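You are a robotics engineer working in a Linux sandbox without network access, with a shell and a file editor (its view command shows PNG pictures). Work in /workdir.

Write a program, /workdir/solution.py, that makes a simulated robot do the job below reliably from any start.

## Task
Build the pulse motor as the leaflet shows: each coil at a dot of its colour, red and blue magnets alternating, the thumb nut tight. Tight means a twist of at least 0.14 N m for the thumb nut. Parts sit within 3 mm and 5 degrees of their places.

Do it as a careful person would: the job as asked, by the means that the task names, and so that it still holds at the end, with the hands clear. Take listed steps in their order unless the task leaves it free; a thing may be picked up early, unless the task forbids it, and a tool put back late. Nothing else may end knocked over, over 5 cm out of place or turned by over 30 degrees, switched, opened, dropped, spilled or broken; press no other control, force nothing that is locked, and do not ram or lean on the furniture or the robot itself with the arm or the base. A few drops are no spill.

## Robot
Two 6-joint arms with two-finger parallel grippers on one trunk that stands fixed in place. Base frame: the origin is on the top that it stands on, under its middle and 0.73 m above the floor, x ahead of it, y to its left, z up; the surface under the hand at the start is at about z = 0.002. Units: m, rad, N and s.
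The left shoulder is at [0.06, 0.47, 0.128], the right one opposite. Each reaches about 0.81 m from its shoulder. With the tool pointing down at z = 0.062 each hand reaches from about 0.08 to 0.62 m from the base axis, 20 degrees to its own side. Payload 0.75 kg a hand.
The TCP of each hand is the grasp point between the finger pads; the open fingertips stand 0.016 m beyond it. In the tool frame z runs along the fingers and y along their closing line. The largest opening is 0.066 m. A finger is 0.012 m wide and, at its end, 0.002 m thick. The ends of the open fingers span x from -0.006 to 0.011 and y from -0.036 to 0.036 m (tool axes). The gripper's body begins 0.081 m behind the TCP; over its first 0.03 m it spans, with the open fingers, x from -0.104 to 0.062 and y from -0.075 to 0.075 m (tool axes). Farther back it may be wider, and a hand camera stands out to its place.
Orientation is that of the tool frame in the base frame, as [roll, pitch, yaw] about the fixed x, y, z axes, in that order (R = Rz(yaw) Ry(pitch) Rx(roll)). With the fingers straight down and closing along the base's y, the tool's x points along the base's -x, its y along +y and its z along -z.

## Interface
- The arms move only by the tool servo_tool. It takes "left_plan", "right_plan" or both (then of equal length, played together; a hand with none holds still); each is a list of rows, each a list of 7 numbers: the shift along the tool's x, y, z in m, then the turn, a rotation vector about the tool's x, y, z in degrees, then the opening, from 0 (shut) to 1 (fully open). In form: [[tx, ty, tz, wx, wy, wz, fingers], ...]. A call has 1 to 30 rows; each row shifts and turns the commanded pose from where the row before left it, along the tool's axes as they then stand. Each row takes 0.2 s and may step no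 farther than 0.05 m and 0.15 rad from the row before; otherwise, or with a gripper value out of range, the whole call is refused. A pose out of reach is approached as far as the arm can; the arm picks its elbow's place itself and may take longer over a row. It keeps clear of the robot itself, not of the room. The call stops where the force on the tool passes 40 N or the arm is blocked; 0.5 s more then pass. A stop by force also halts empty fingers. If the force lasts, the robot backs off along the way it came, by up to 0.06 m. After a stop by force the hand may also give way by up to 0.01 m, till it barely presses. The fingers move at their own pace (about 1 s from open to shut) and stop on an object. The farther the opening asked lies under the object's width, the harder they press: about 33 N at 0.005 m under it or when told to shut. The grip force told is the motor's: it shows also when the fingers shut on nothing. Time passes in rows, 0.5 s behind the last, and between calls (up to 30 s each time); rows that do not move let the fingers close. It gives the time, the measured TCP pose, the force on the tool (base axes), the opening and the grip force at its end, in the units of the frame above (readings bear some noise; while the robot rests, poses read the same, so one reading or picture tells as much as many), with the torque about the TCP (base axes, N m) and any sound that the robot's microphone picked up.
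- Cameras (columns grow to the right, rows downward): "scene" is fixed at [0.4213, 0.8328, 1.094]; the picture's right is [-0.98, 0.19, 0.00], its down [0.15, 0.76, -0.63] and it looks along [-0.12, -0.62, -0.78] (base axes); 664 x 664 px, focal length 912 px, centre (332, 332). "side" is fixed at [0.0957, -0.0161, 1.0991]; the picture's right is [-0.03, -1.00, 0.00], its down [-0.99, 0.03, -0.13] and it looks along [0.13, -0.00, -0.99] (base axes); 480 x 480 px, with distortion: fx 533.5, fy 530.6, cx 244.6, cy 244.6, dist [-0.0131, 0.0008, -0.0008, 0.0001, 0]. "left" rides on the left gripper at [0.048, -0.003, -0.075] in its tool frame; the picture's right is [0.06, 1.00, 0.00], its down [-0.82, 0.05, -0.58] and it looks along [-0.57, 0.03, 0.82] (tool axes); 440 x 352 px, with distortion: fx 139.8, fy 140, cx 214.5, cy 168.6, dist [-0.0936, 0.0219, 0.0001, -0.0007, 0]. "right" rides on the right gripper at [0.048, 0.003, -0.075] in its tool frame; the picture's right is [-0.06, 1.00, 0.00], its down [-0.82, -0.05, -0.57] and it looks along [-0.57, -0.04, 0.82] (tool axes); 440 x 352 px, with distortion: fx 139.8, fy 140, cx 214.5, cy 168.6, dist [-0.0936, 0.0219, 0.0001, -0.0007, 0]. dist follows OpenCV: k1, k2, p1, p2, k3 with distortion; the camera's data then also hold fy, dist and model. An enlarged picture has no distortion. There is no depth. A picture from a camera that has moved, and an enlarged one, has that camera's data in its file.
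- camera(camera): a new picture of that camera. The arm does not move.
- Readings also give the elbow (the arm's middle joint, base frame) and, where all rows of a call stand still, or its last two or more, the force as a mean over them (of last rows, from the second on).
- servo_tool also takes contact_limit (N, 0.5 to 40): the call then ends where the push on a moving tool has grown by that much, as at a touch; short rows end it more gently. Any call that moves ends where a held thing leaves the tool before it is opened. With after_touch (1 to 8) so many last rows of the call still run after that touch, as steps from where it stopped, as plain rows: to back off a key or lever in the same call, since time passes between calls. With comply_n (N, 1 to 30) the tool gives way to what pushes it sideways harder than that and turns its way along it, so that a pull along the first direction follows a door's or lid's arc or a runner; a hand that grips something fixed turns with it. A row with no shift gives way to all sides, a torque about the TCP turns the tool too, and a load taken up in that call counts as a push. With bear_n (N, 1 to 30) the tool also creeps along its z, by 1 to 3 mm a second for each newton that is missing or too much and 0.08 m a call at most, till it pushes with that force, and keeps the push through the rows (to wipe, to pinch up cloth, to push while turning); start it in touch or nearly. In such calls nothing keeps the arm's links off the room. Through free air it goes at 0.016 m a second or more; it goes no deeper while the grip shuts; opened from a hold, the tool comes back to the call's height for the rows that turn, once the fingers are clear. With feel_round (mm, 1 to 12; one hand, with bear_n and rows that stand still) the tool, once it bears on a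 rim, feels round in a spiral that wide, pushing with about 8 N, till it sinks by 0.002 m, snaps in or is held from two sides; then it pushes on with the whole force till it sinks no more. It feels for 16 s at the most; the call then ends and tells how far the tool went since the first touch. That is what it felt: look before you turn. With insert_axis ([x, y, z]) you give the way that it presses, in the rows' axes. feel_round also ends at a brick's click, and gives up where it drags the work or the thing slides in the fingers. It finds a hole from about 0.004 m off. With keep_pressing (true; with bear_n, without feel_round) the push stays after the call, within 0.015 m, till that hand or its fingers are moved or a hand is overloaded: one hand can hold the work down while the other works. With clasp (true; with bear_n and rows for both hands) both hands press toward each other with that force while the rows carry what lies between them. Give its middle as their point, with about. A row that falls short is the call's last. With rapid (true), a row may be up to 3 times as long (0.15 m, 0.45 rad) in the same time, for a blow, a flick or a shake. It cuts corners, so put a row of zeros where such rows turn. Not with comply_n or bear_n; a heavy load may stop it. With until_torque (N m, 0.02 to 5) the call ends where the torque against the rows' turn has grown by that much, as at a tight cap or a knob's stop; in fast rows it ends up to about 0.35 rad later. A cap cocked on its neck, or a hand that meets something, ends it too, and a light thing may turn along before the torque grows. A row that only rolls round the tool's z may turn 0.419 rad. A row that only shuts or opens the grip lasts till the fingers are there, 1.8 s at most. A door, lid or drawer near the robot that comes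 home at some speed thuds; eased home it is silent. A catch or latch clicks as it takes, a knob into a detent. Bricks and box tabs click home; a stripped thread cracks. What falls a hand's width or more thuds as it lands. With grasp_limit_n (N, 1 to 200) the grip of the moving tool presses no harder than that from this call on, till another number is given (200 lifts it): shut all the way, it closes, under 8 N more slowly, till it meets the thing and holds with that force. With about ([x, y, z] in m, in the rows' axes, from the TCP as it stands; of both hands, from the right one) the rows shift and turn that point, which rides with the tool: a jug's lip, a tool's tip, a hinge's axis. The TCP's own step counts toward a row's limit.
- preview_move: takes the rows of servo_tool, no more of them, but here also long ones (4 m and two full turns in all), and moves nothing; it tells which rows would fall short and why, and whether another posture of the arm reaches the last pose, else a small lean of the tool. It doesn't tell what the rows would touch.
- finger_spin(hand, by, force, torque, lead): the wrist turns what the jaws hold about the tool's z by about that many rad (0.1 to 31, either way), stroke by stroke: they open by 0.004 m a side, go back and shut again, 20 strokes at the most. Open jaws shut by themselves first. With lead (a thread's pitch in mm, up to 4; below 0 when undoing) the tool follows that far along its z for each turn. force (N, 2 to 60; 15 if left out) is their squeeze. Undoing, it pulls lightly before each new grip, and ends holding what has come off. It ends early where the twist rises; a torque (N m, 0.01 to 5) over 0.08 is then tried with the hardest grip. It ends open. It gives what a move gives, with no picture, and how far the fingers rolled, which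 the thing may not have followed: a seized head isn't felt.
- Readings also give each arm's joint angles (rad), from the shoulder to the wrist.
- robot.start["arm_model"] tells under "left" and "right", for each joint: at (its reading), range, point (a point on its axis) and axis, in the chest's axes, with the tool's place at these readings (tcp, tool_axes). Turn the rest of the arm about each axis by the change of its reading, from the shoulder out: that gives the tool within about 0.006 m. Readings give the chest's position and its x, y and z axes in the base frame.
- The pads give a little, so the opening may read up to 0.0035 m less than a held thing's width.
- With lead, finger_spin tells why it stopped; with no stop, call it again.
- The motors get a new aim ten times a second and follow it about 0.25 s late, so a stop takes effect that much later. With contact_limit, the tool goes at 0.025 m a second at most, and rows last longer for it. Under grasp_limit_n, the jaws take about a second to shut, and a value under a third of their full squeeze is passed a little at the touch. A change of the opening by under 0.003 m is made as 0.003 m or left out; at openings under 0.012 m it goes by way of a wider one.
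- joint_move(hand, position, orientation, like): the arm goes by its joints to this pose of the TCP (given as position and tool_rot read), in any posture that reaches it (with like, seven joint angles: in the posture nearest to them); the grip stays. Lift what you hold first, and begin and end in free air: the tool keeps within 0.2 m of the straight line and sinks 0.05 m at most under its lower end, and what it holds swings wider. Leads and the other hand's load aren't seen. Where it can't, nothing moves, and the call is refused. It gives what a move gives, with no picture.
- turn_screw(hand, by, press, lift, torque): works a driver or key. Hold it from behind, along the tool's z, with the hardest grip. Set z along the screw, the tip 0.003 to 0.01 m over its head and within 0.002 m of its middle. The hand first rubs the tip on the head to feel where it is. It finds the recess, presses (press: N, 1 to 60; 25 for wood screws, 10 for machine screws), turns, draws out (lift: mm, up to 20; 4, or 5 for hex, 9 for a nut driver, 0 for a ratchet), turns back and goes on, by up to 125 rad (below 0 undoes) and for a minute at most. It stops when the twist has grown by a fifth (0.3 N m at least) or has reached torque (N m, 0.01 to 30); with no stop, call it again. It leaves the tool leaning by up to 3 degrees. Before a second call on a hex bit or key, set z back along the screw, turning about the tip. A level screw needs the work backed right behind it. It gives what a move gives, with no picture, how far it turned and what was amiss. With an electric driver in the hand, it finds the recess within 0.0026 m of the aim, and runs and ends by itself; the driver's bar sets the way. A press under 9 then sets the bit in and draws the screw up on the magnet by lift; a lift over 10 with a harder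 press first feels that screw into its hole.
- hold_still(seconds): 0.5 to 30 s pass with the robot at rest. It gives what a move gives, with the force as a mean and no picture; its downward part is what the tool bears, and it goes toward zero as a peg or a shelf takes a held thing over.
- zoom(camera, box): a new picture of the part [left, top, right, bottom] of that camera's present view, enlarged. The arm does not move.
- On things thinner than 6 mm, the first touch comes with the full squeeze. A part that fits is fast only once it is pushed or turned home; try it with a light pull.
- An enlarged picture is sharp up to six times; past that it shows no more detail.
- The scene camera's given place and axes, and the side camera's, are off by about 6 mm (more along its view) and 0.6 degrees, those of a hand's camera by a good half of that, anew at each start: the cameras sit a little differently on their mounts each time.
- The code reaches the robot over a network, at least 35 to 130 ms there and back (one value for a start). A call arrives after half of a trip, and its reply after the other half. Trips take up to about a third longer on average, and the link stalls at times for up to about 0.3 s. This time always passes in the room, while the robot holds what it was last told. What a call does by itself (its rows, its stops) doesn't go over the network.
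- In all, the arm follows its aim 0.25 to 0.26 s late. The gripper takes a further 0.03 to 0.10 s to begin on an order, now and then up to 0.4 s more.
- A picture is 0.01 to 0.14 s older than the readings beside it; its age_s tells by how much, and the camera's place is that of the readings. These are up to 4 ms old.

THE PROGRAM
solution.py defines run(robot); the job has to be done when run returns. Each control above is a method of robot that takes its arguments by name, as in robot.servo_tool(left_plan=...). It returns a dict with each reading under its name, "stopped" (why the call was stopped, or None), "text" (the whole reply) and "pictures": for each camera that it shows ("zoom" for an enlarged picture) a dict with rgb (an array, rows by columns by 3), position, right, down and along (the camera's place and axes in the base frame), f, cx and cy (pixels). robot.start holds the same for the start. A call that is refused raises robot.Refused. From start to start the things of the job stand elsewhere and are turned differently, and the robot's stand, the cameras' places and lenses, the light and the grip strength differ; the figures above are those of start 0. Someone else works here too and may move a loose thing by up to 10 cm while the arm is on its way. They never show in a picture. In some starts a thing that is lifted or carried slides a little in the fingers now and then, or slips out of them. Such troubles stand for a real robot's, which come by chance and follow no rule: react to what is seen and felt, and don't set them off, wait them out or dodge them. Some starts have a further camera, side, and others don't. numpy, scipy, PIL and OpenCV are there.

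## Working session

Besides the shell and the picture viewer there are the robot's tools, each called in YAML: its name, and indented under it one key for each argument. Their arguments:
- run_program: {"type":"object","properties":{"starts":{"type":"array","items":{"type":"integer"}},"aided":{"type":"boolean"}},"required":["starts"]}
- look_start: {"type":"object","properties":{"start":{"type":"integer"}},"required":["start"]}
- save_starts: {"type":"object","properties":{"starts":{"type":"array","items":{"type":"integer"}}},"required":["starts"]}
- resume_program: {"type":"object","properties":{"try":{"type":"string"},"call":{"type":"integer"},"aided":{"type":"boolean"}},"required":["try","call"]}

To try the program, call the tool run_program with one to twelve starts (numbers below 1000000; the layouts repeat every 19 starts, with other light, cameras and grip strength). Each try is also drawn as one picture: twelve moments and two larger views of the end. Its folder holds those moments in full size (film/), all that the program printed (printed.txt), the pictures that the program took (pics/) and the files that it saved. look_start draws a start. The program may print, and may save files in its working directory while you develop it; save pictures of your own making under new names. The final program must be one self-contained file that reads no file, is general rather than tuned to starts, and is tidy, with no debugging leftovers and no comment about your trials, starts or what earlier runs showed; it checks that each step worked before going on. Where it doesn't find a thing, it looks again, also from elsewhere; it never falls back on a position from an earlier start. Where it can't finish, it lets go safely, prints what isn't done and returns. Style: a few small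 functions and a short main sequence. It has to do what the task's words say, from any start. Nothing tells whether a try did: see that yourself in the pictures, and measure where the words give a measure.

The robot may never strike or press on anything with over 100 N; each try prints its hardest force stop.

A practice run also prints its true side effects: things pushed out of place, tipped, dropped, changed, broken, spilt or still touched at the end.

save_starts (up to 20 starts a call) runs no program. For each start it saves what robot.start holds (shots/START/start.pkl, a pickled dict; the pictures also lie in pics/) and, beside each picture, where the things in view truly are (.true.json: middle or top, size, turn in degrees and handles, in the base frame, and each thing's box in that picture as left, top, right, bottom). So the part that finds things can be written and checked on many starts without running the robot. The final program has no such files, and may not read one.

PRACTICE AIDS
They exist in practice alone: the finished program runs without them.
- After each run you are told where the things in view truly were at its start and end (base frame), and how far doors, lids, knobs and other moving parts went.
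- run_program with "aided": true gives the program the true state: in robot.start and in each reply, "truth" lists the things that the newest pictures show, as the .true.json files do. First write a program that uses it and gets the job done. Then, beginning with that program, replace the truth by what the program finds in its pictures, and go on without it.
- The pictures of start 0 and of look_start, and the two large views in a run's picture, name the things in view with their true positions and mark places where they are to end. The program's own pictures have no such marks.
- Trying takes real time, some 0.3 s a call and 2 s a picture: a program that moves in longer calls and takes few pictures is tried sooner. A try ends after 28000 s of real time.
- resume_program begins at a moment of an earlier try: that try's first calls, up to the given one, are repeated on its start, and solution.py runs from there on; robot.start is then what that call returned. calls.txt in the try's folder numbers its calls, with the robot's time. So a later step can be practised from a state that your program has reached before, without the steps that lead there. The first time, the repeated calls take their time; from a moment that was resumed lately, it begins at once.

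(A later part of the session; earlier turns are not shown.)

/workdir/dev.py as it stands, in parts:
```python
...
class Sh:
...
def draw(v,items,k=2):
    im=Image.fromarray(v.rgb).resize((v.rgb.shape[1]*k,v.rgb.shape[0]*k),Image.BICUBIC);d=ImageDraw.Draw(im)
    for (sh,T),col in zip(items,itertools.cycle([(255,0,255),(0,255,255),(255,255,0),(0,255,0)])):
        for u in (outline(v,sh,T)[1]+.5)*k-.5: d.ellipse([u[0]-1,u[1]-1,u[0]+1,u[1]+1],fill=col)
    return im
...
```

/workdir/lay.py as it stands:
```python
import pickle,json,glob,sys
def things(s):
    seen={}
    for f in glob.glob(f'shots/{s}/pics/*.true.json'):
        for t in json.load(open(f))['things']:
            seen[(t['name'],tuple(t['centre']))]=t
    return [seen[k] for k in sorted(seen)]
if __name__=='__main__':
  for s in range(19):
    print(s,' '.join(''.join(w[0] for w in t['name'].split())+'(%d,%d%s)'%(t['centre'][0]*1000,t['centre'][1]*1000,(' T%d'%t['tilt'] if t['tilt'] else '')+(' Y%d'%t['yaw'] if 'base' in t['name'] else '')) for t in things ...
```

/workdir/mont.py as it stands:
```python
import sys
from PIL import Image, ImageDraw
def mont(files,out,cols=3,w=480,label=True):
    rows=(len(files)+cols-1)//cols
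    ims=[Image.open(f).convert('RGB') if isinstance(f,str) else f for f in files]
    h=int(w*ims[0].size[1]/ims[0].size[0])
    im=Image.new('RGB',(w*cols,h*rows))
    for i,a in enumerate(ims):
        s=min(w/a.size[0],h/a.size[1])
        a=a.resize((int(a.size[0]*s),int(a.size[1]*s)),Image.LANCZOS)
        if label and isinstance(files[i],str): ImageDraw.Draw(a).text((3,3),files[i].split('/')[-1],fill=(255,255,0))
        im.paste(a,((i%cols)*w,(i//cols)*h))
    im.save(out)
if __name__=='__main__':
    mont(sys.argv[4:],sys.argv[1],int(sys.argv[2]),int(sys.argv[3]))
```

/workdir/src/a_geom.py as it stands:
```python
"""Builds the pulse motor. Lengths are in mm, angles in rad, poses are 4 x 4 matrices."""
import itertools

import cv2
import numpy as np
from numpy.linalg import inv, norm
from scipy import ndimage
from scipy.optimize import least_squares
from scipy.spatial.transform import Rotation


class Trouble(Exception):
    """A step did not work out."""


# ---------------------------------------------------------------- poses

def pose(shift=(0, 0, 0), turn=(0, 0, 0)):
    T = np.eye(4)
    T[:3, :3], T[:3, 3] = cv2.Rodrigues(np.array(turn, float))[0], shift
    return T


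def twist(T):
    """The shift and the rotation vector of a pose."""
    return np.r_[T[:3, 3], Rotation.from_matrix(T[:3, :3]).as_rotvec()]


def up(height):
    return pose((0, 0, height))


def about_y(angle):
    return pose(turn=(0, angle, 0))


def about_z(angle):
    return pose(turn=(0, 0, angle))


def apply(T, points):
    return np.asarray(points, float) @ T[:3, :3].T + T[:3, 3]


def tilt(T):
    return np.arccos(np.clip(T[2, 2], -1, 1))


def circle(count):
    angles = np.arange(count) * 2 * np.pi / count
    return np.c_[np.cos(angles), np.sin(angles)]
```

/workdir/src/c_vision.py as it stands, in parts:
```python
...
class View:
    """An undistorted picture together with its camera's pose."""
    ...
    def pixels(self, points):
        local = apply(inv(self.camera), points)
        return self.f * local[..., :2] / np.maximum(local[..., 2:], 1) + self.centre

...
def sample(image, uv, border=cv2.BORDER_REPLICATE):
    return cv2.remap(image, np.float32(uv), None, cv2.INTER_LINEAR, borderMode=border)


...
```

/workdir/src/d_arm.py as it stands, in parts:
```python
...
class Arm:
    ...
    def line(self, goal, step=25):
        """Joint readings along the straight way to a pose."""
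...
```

View /workdir/v/a.png

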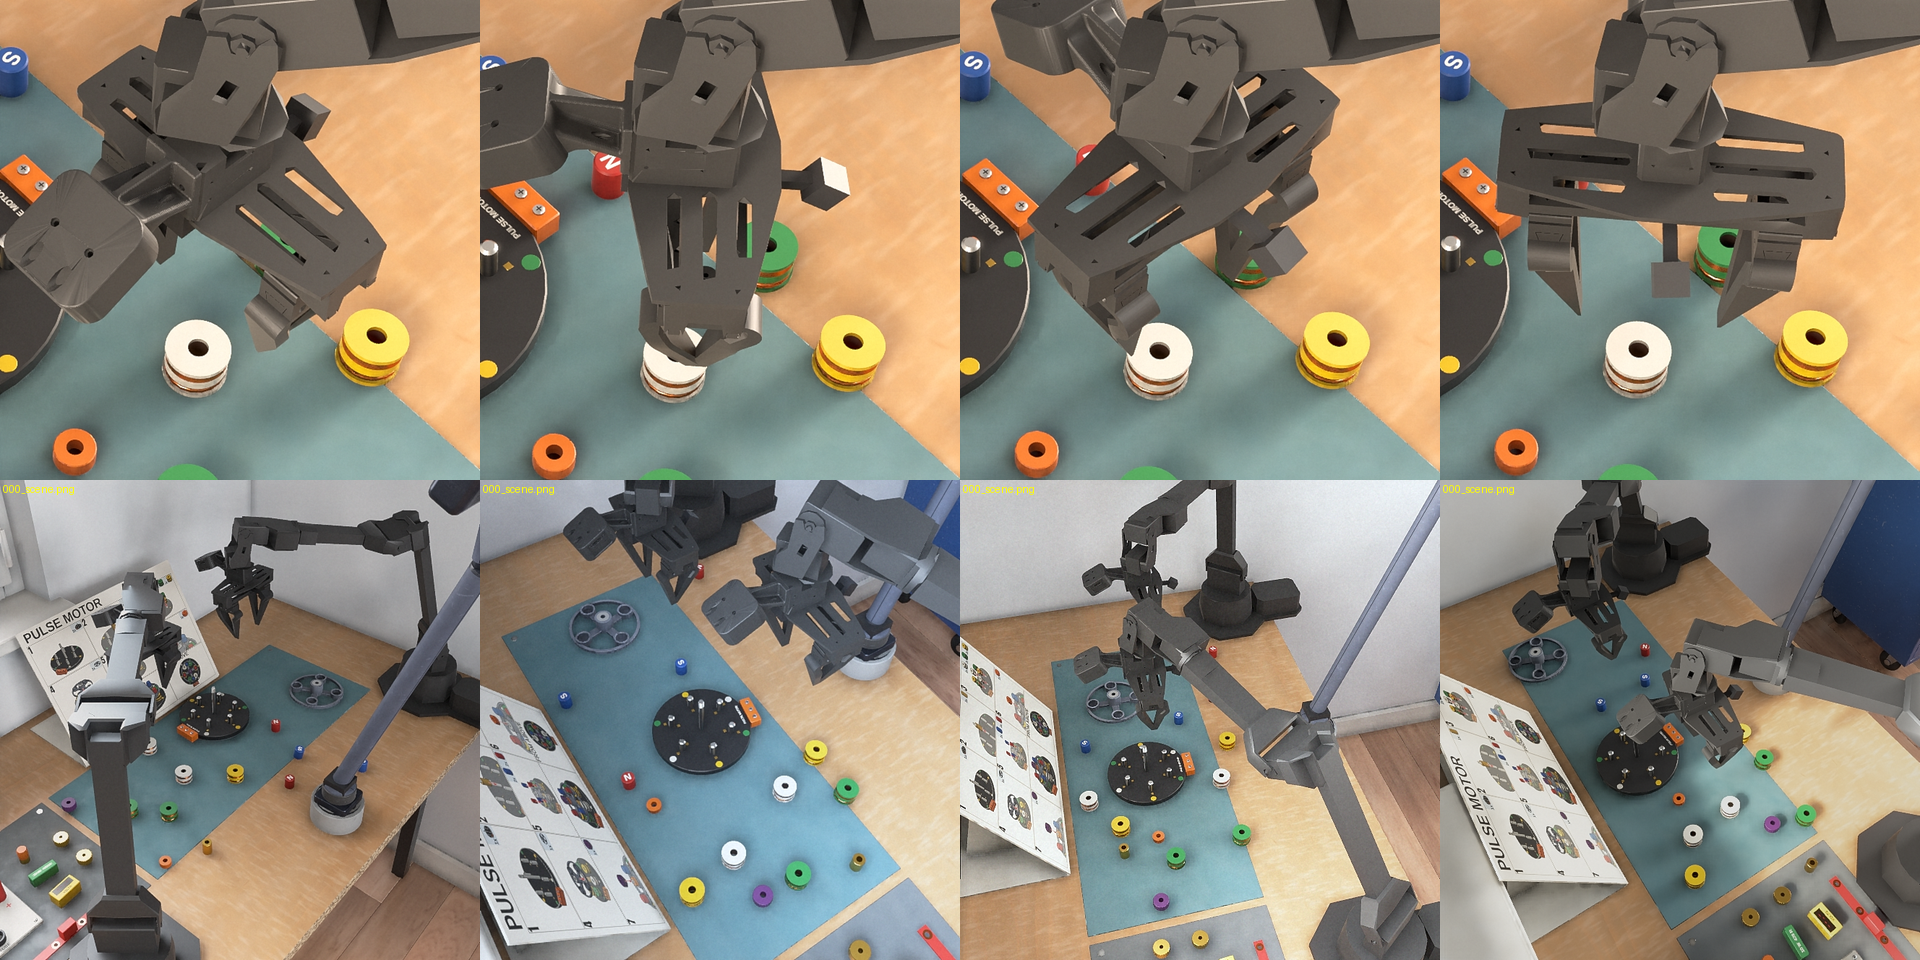

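```bash
cd /workdir && cat > ana11.py <<'EOF'
from dev import *
L8=pickle.load(open('runs/008_start8/log.pkl','rb'))
def camera_pose(p): return pose(1000*np.array(p['position']),Rotation.from_matrix(np.array([p['right'],p['down'],p['along']]).T).as_rotvec())
vs=[View(e[1],e[2]@e[3]) for e in L8 if e[0]=='full']
def leaf(run): return Sh([],[],[[(0,-210,0),(0,210,0)],[(0,-210,0),(run,-210,265)],[(0,210,0),(run,210,265)],[(run,-210,265),(run,210,265)]])
T=pose((625,-10,0),(0,0,-.017))@pose((-96.5,0,0))
POLE=Sh([(0,0,48,0),(0,0,48,60),(0,0,35,128)],[(0,0,48,0,60),(0,0,18,128,600)])
ims=[draw(v,[(leaf(134),T),(leaf(97),T)],2) for v in vs]
for s,c,w in((1,(569,10,0),0),(9,(581,13,0),0),(15,(575,-23,0),.017),(11,(579,-59,0),0)):
    st=pickle.load(open(f'shots/{s}/start.pkl','rb'));p=st['pictures']['scene'];T=pose(c,(0,0,w))@pose((-96.5,0,0))
    ims.append(draw(View(p,camera_pose(p)),[(leaf(134),T),(leaf(97),T),(POLE,pose())],2))
mont(ims[2:]+ims[:2],'v/a.png',3,640)
EOF
python3 ana11.py
```

```text
(no output)
```

View /workdir/v/a.png

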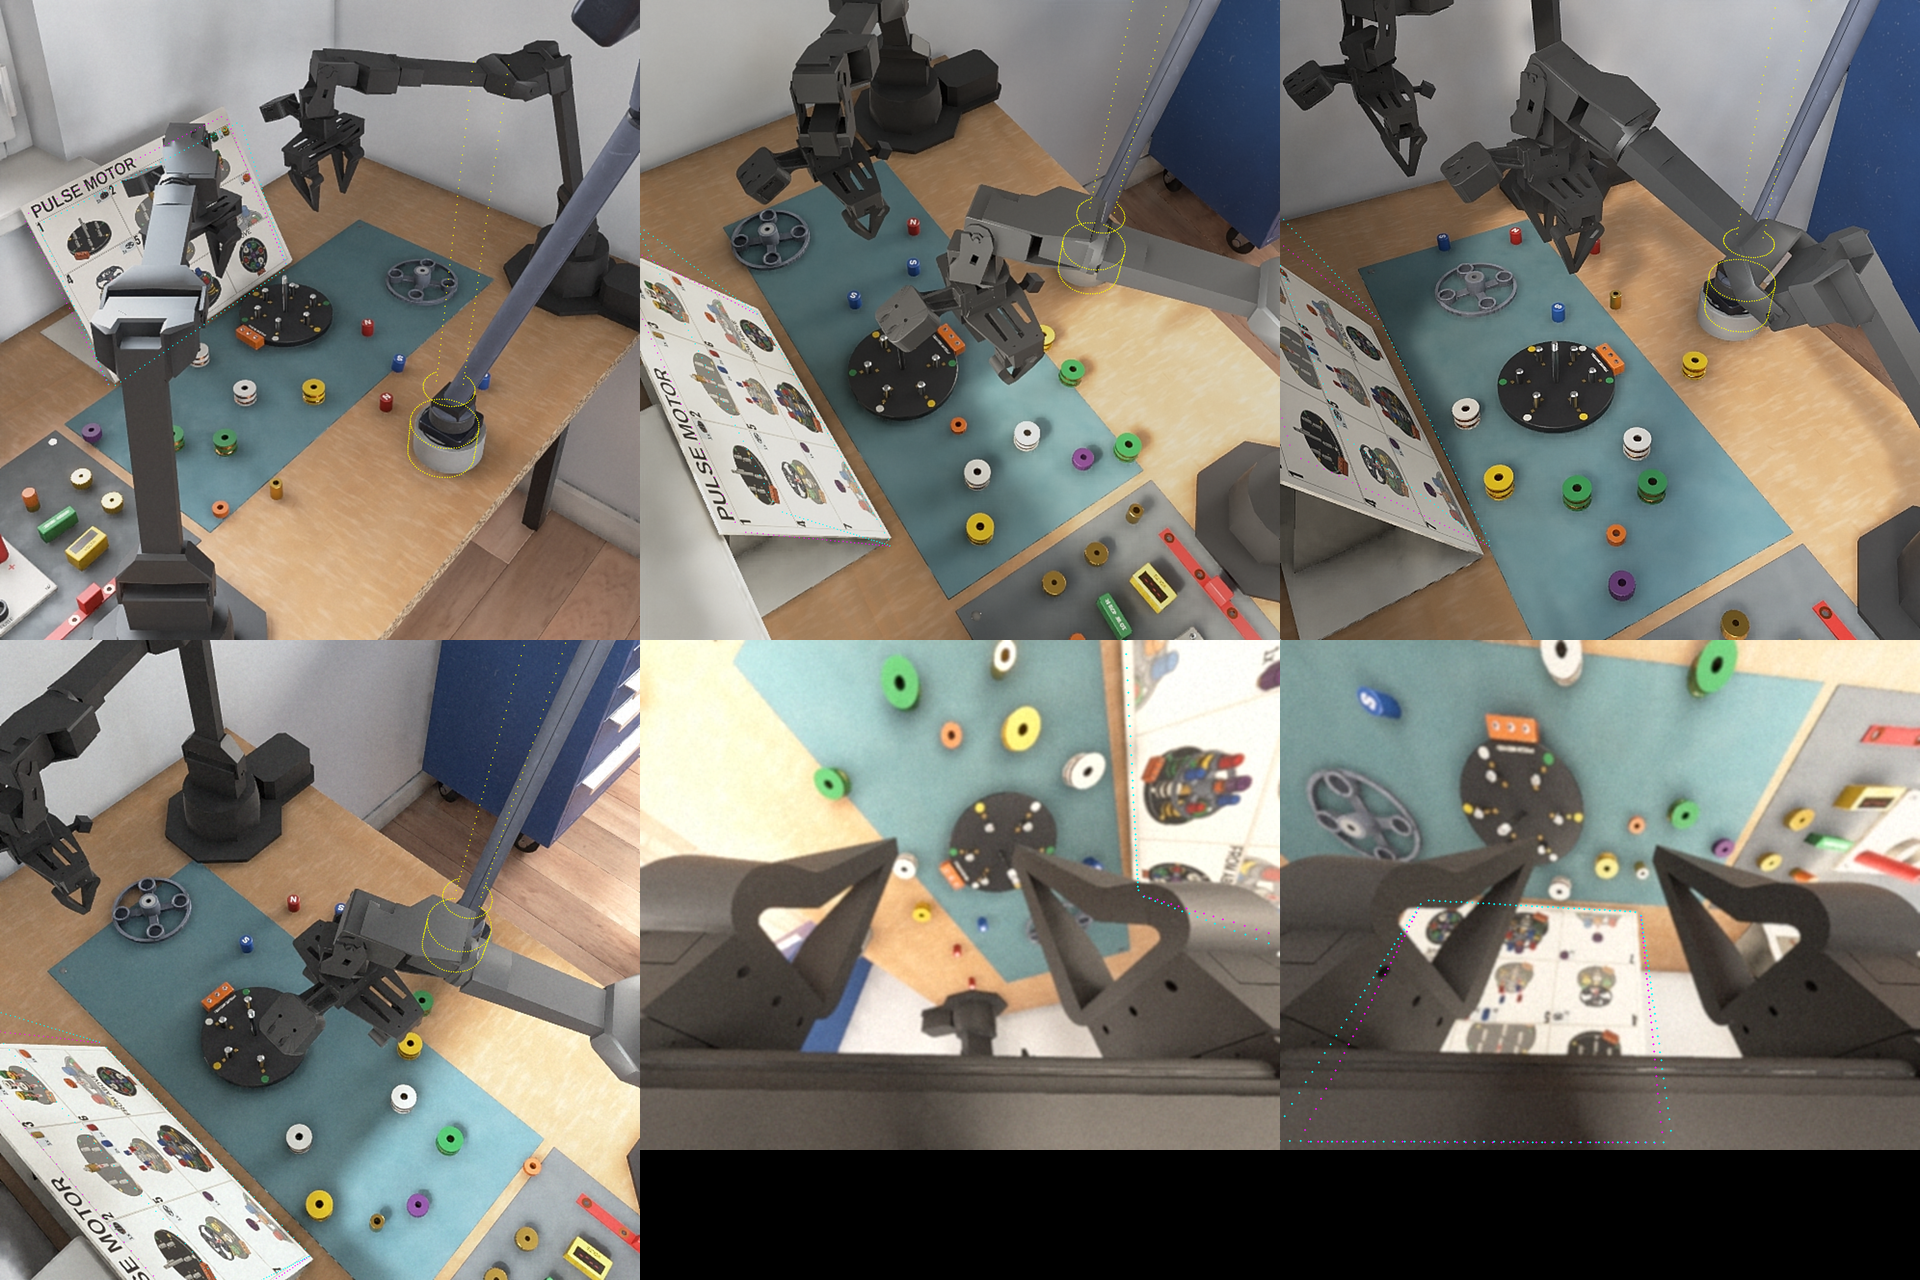

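```bash
cd /workdir && cat > ana11.py <<'EOF'
from dev import *
from lay import things
L8=pickle.load(open('runs/008_start8/log.pkl','rb'))
def camera_pose(p): return pose(1000*np.array(p['position']),Rotation.from_matrix(np.array([p['right'],p['down'],p['along']]).T).as_rotvec())
vs=[View(e[1],e[2]@e[3]) for e in L8 if e[0]=='full']
T=pose((625,-10,0),(0,0,-.017))@pose((-96.5,0,0))
def rect(v,T,lean):
    Y,S=np.meshgrid(np.arange(250,-250,-.7),np.arange(360,-30,-.7))
    P=apply(T,np.dstack([S*np.sin(lean),Y,S*np.cos(lean)]));im=Image.fromarray(sample(v.rgb,v.pixels(P),cv2.BORDER_CONSTANT));d=ImageDraw.Draw(im)
    d.rectangle([40/.7,(360-265/np.cos(lean))/.7,460/.7,360/.7],outline=(255,0,255));return im
ims=[rect(vs[1],T,np.radians(l)) for l in(28,32,36)]
def und(p):
    K=np.array([[p['f'],0,p['cx']-.5],[0,p.get('fy',p['f']),p['cy']-.5],[0,0,1]]);K2=K.copy();K2[1,1]=p['f']
    return dict(p,rgb=cv2.undistort(p['rgb'],K,np.array(p.get('dist',np.zeros(5))),None,K2))
for s,c,w,cam in((1,(569,10,0),0,'scene'),):
    st=pickle.load(open(f'shots/{s}/start.pkl','rb'));p=und(st['pictures'][cam]);T=pose(c,(0,0,w))@pose((-96.5,0,0))
    ims+=[rect(View(p,camera_pose(p)),T,np.radians(l)) for l in(28,32,36)]
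mont(ims,'v/a.png',3,640)
EOF
python3 ana11.py
```

```text
(no output)
```

View /workdir/v/a.png

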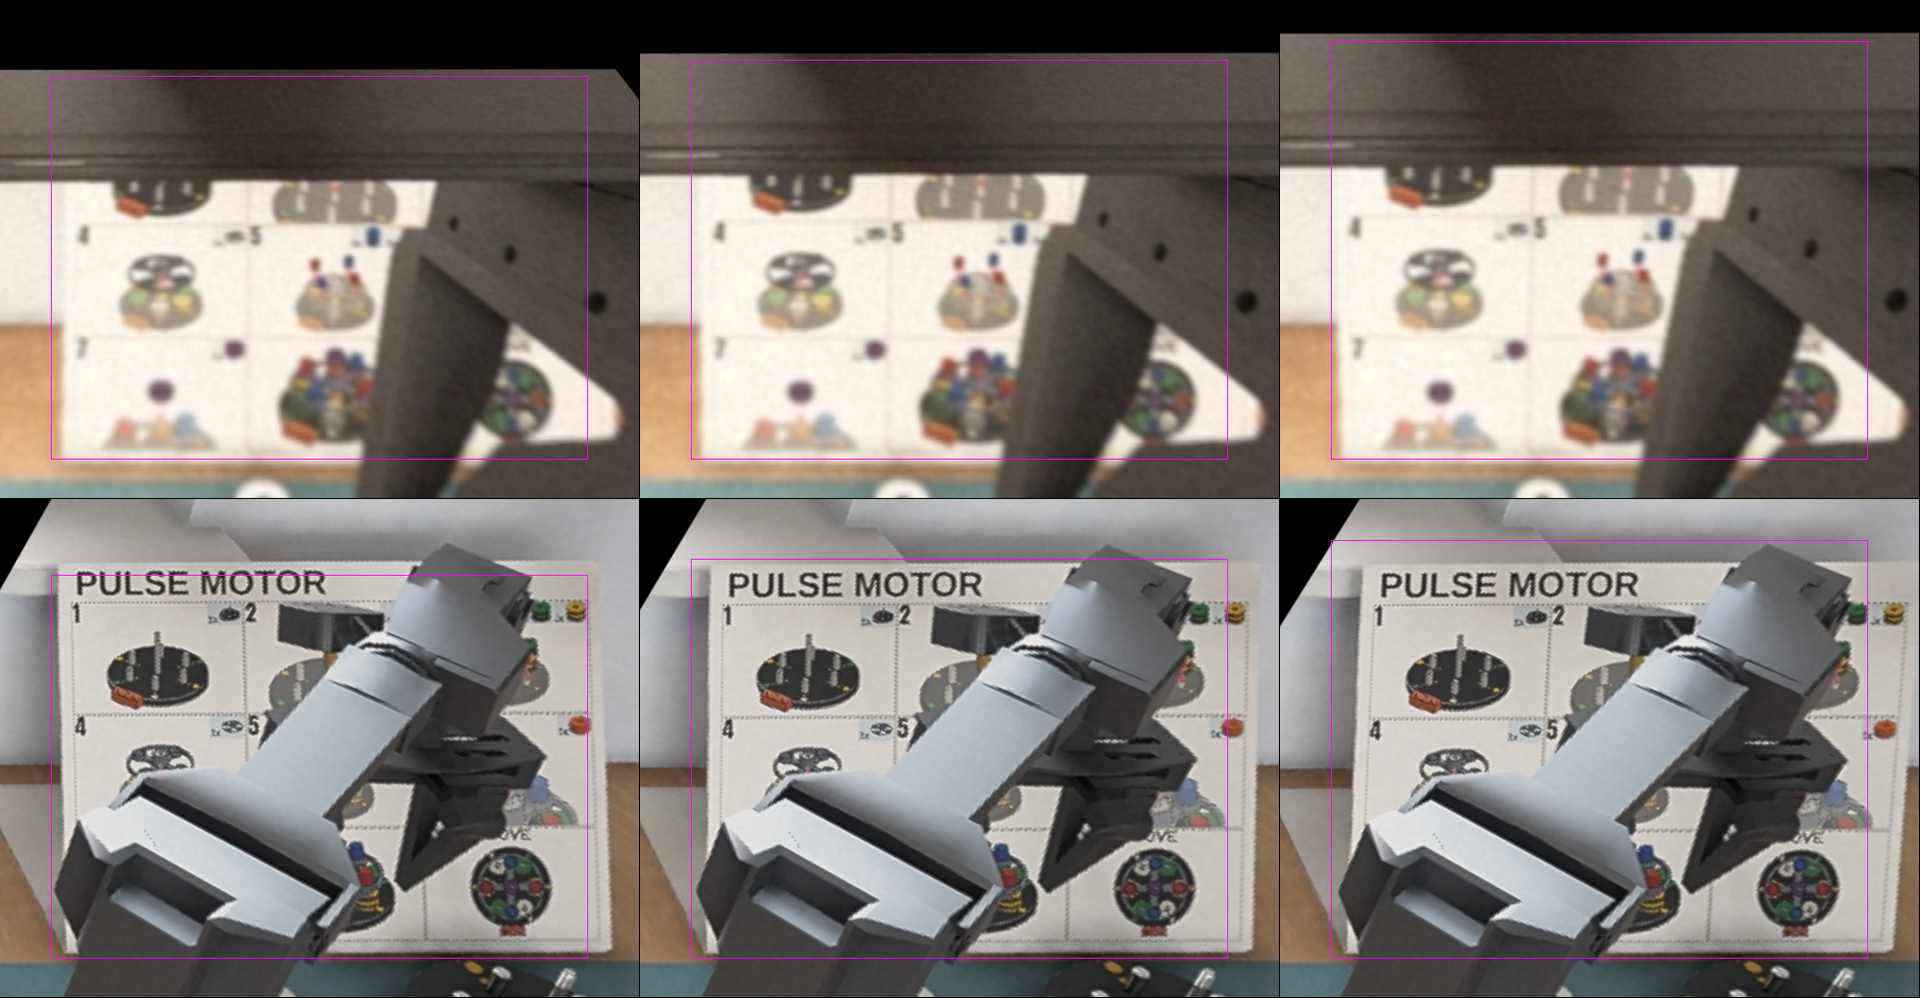

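```bash
cd /workdir && cat > ana12.py <<'EOF'
from dev import *
L8=pickle.load(open('runs/008_start8/log.pkl','rb'))
e=[e for e in L8 if e[0]=='full'][0];v=View(e[1],e[3]);print(e[3][:3,3],[e[2] for e in L8 if e[0]=='fing'])
rgb=np.uint8(255*(v.rgb/255)**.6)
def grid(im,x0,z0):
    d=ImageDraw.Draw(im)
    for k in range(0,130,10):
        d.line([(k*6,0),(k*6,800)],fill=(255,0,255));d.line([(0,k*6),(800,k*6)],fill=(255,0,255));d.text((k*6+2,2),str(x0+k));d.text((2,k*6+2),str(z0+k))
    return im
X,Z=np.meshgrid(np.arange(-60,60,1/6),np.arange(-90,30,1/6))
a=grid(Image.fromarray(sample(rgb,v.pixels(np.dstack([X,33+0*X,Z])),cv2.BORDER_CONSTANT)),-60,-90)
b=grid(Image.fromarray(sample(rgb,v.pixels(np.dstack([X,-33+0*X,Z])),cv2.BORDER_CONSTANT)),-60,-90)
c=grid(Image.fromarray(sample(rgb,v.pixels(np.dstack([np.interp(Z,[-90,-40,16],[29,29,5]),X+60,Z])),cv2.BORDER_CONSTANT)),0,-90)
mont([a,b,c],'v/a.png',3,640)
EOF
python3 ana12.py
```

```text
[ 47.3   -4.8  -77.82] [30.099999999999998, 0.0, 65.9]
```

View /workdir/v/a.png

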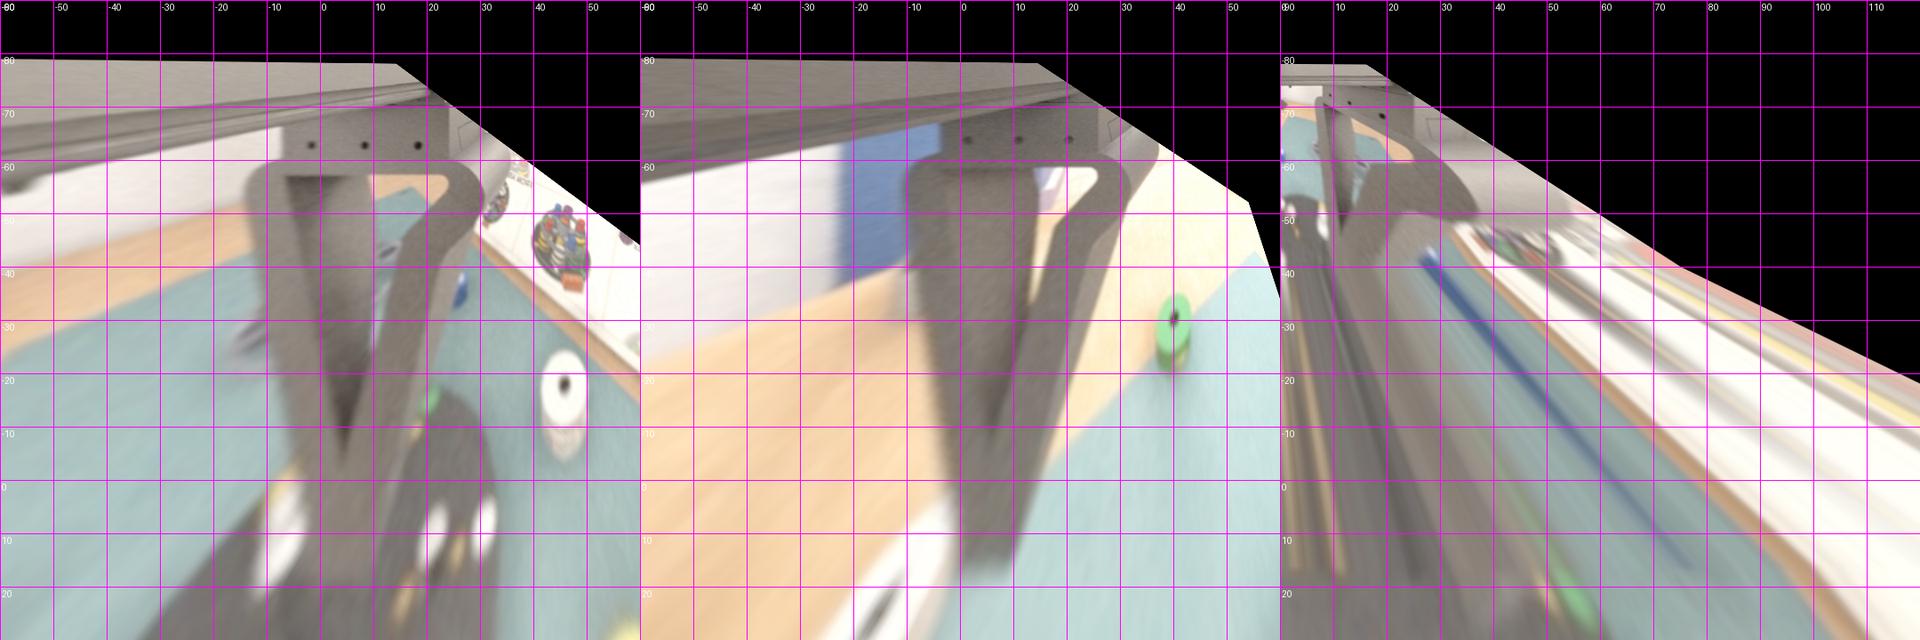

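```bash
cd /workdir && cat > ana13.py <<'EOF'
from dev import *
import json,collections
def camera_pose(p): return pose(1000*np.array(p['position']),Rotation.from_matrix(np.array([p['right'],p['down'],p['along']]).T).as_rotvec())
D=collections.defaultdict(list)
for s in range(38):
    st=pickle.load(open(f'shots/{s}/start.pkl','rb'))
    for cam in('scene','side'):
        if cam not in st['pictures']: continue
        p=st['pictures'][cam];v=View(p,camera_pose(p));hsv=cv2.cvtColor(np.float32(p['rgb']/255),cv2.COLOR_RGB2HSV)
        for t in json.load(open(f'shots/{s}/pics/000_{cam}.true.json'))['things']:
            if 'box' not in t or t['name'] in('leaflet',): continue
            r=t['size'][0]*500;c=np.array(t['centre'])*1000;z=np.array(t['foot_top_z'])*1000
            if t['name']=='stator base': z[1]=18
            if t['name']=='magnet rotor': z[1]=9
            uv=v.pixels([(c[0]+x,c[1]+y,h) for x,y in r*circle(24) for h in z]);b=np.r_[uv.min(0),uv.max(0)];d=np.array(t['box'])-.5-b
            if abs(d[:2]-d[2:]).max()>(2.5 if r<50 else 12): continue
            off=(d[:2]+d[2:])/2
            def col(rr,h):
                x=np.median(sample(np.float32(p['rgb']/255),(v.pixels([(c[0]+x,c[1]+y,h) for x,y in rr*circle(24)])+off)[None])[0],0)
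                x=cv2.cvtColor(x[None,None],cv2.COLOR_RGB2HSV)[0,0];x[0]-=360*(x[0]>330);return x
            D[t['name']].append(col(r*(.96 if 'rotor' in t['name'] else .72),z[1]))
            if 'coil' in t['name']: D['mat' if z[0]>1.5 else 'wood' if c[0]<150 else 'x'].append(col(r*1.9,0))
for n,x in D.items():
    x=np.array(x);print('%-20s'%n,len(x),*[np.percentile(x[:,i],[0,2,10,50,90,98,100]).round(2 if i else 0) for i in range(3)])
EOF
python3 ana13.py
```

```text
stator base          61 [-27. -20.  -4.  35. 237. 307. 321.] [0.   0.01 0.02 0.06 0.13 0.22 0.24] [0.14 0.16 0.17 0.21 0.35 0.39 0.56]
yellow stator coil   141 [41. 43. 46. 49. 54. 60. 61.] [0.18 0.38 0.51 0.69 0.82 0.85 0.86] [0.53 0.71 0.78 0.9  1.   1.   1.  ]
mat                  319 [ 15.  62. 155. 180. 192. 199. 204.] [0.08 0.12 0.16 0.22 0.28 0.32 0.48] [0.27 0.35 0.42 0.53 0.67 0.76 0.96]
green stator coil    141 [110. 115. 125. 132. 138. 144. 145.] [0.28 0.3  0.35 0.47 0.56 0.58 0.58] [0.39 0.51 0.55 0.67 0.8  0.87 0.89]
white stator coil    136 [ -6.  19.  29.  43. 164. 206. 230.] [0.   0.   0.01 0.05 0.11 0.17 0.21] [0.21 0.63 0.77 0.91 1.   1.   1.  ]
wood                 46 [23. 25. 28. 30. 37. 71. 76.] [0.18 0.22 0.31 0.42 0.46 0.51 0.53] [0.42 0.57 0.66 0.78 0.91 0.96 0.96]
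brass spacer         69 [ 32.  35.  36.  40.  56.  99. 141.] [0.02 0.03 0.16 0.56 0.65 0.68 0.71] [0.42 0.45 0.49 0.66 0.97 1.   1.  ]
magnet rotor         68 [ -3.  11. 168. 211. 233. 277. 295.] [0.01 0.02 0.04 0.09 0.17 0.23 0.26] [0.25 0.27 0.32 0.42 0.51 0.53 0.6 ]
red magnet plug      126 [-4. -0.  2.  5.  9. 13. 15.] [0.21 0.3  0.43 0.56 0.65 0.72 0.81] [0.44 0.45 0.51 0.61 0.77 0.82 0.86]
thrust collar        71 [15. 19. 21. 24. 29. 32. 33.] [0.36 0.38 0.44 0.64 0.77 0.79 0.81] [0.48 0.51 0.72 0.9  0.99 1.   1.  ]
terminal nut         24 [36. 36. 38. 40. 57. 80. 98.] [0.   0.02 0.3  0.64 0.68 0.69 0.69] [0.52 0.52 0.55 0.63 0.99 1.   1.  ]
blue magnet plug     139 [-23. 212. 216. 220. 229. 243. 317.] [0.09 0.12 0.29 0.48 0.59 0.63 0.67] [0.27 0.32 0.42 0.51 0.64 0.68 0.78]
thumb nut            41 [270. 271. 278. 287. 307. 313. 316.] [0.16 0.17 0.22 0.35 0.44 0.46 0.47] [0.28 0.36 0.4  0.55 0.7  0.72 0.74]
x                    53 [-12.   3.  22.  31.  98. 155. 314.] [0.01 0.02 0.13 0.37 0.46 0.49 0.53] [0.59 0.61 0.63 0.73 0.86 0.92 0.94]
```

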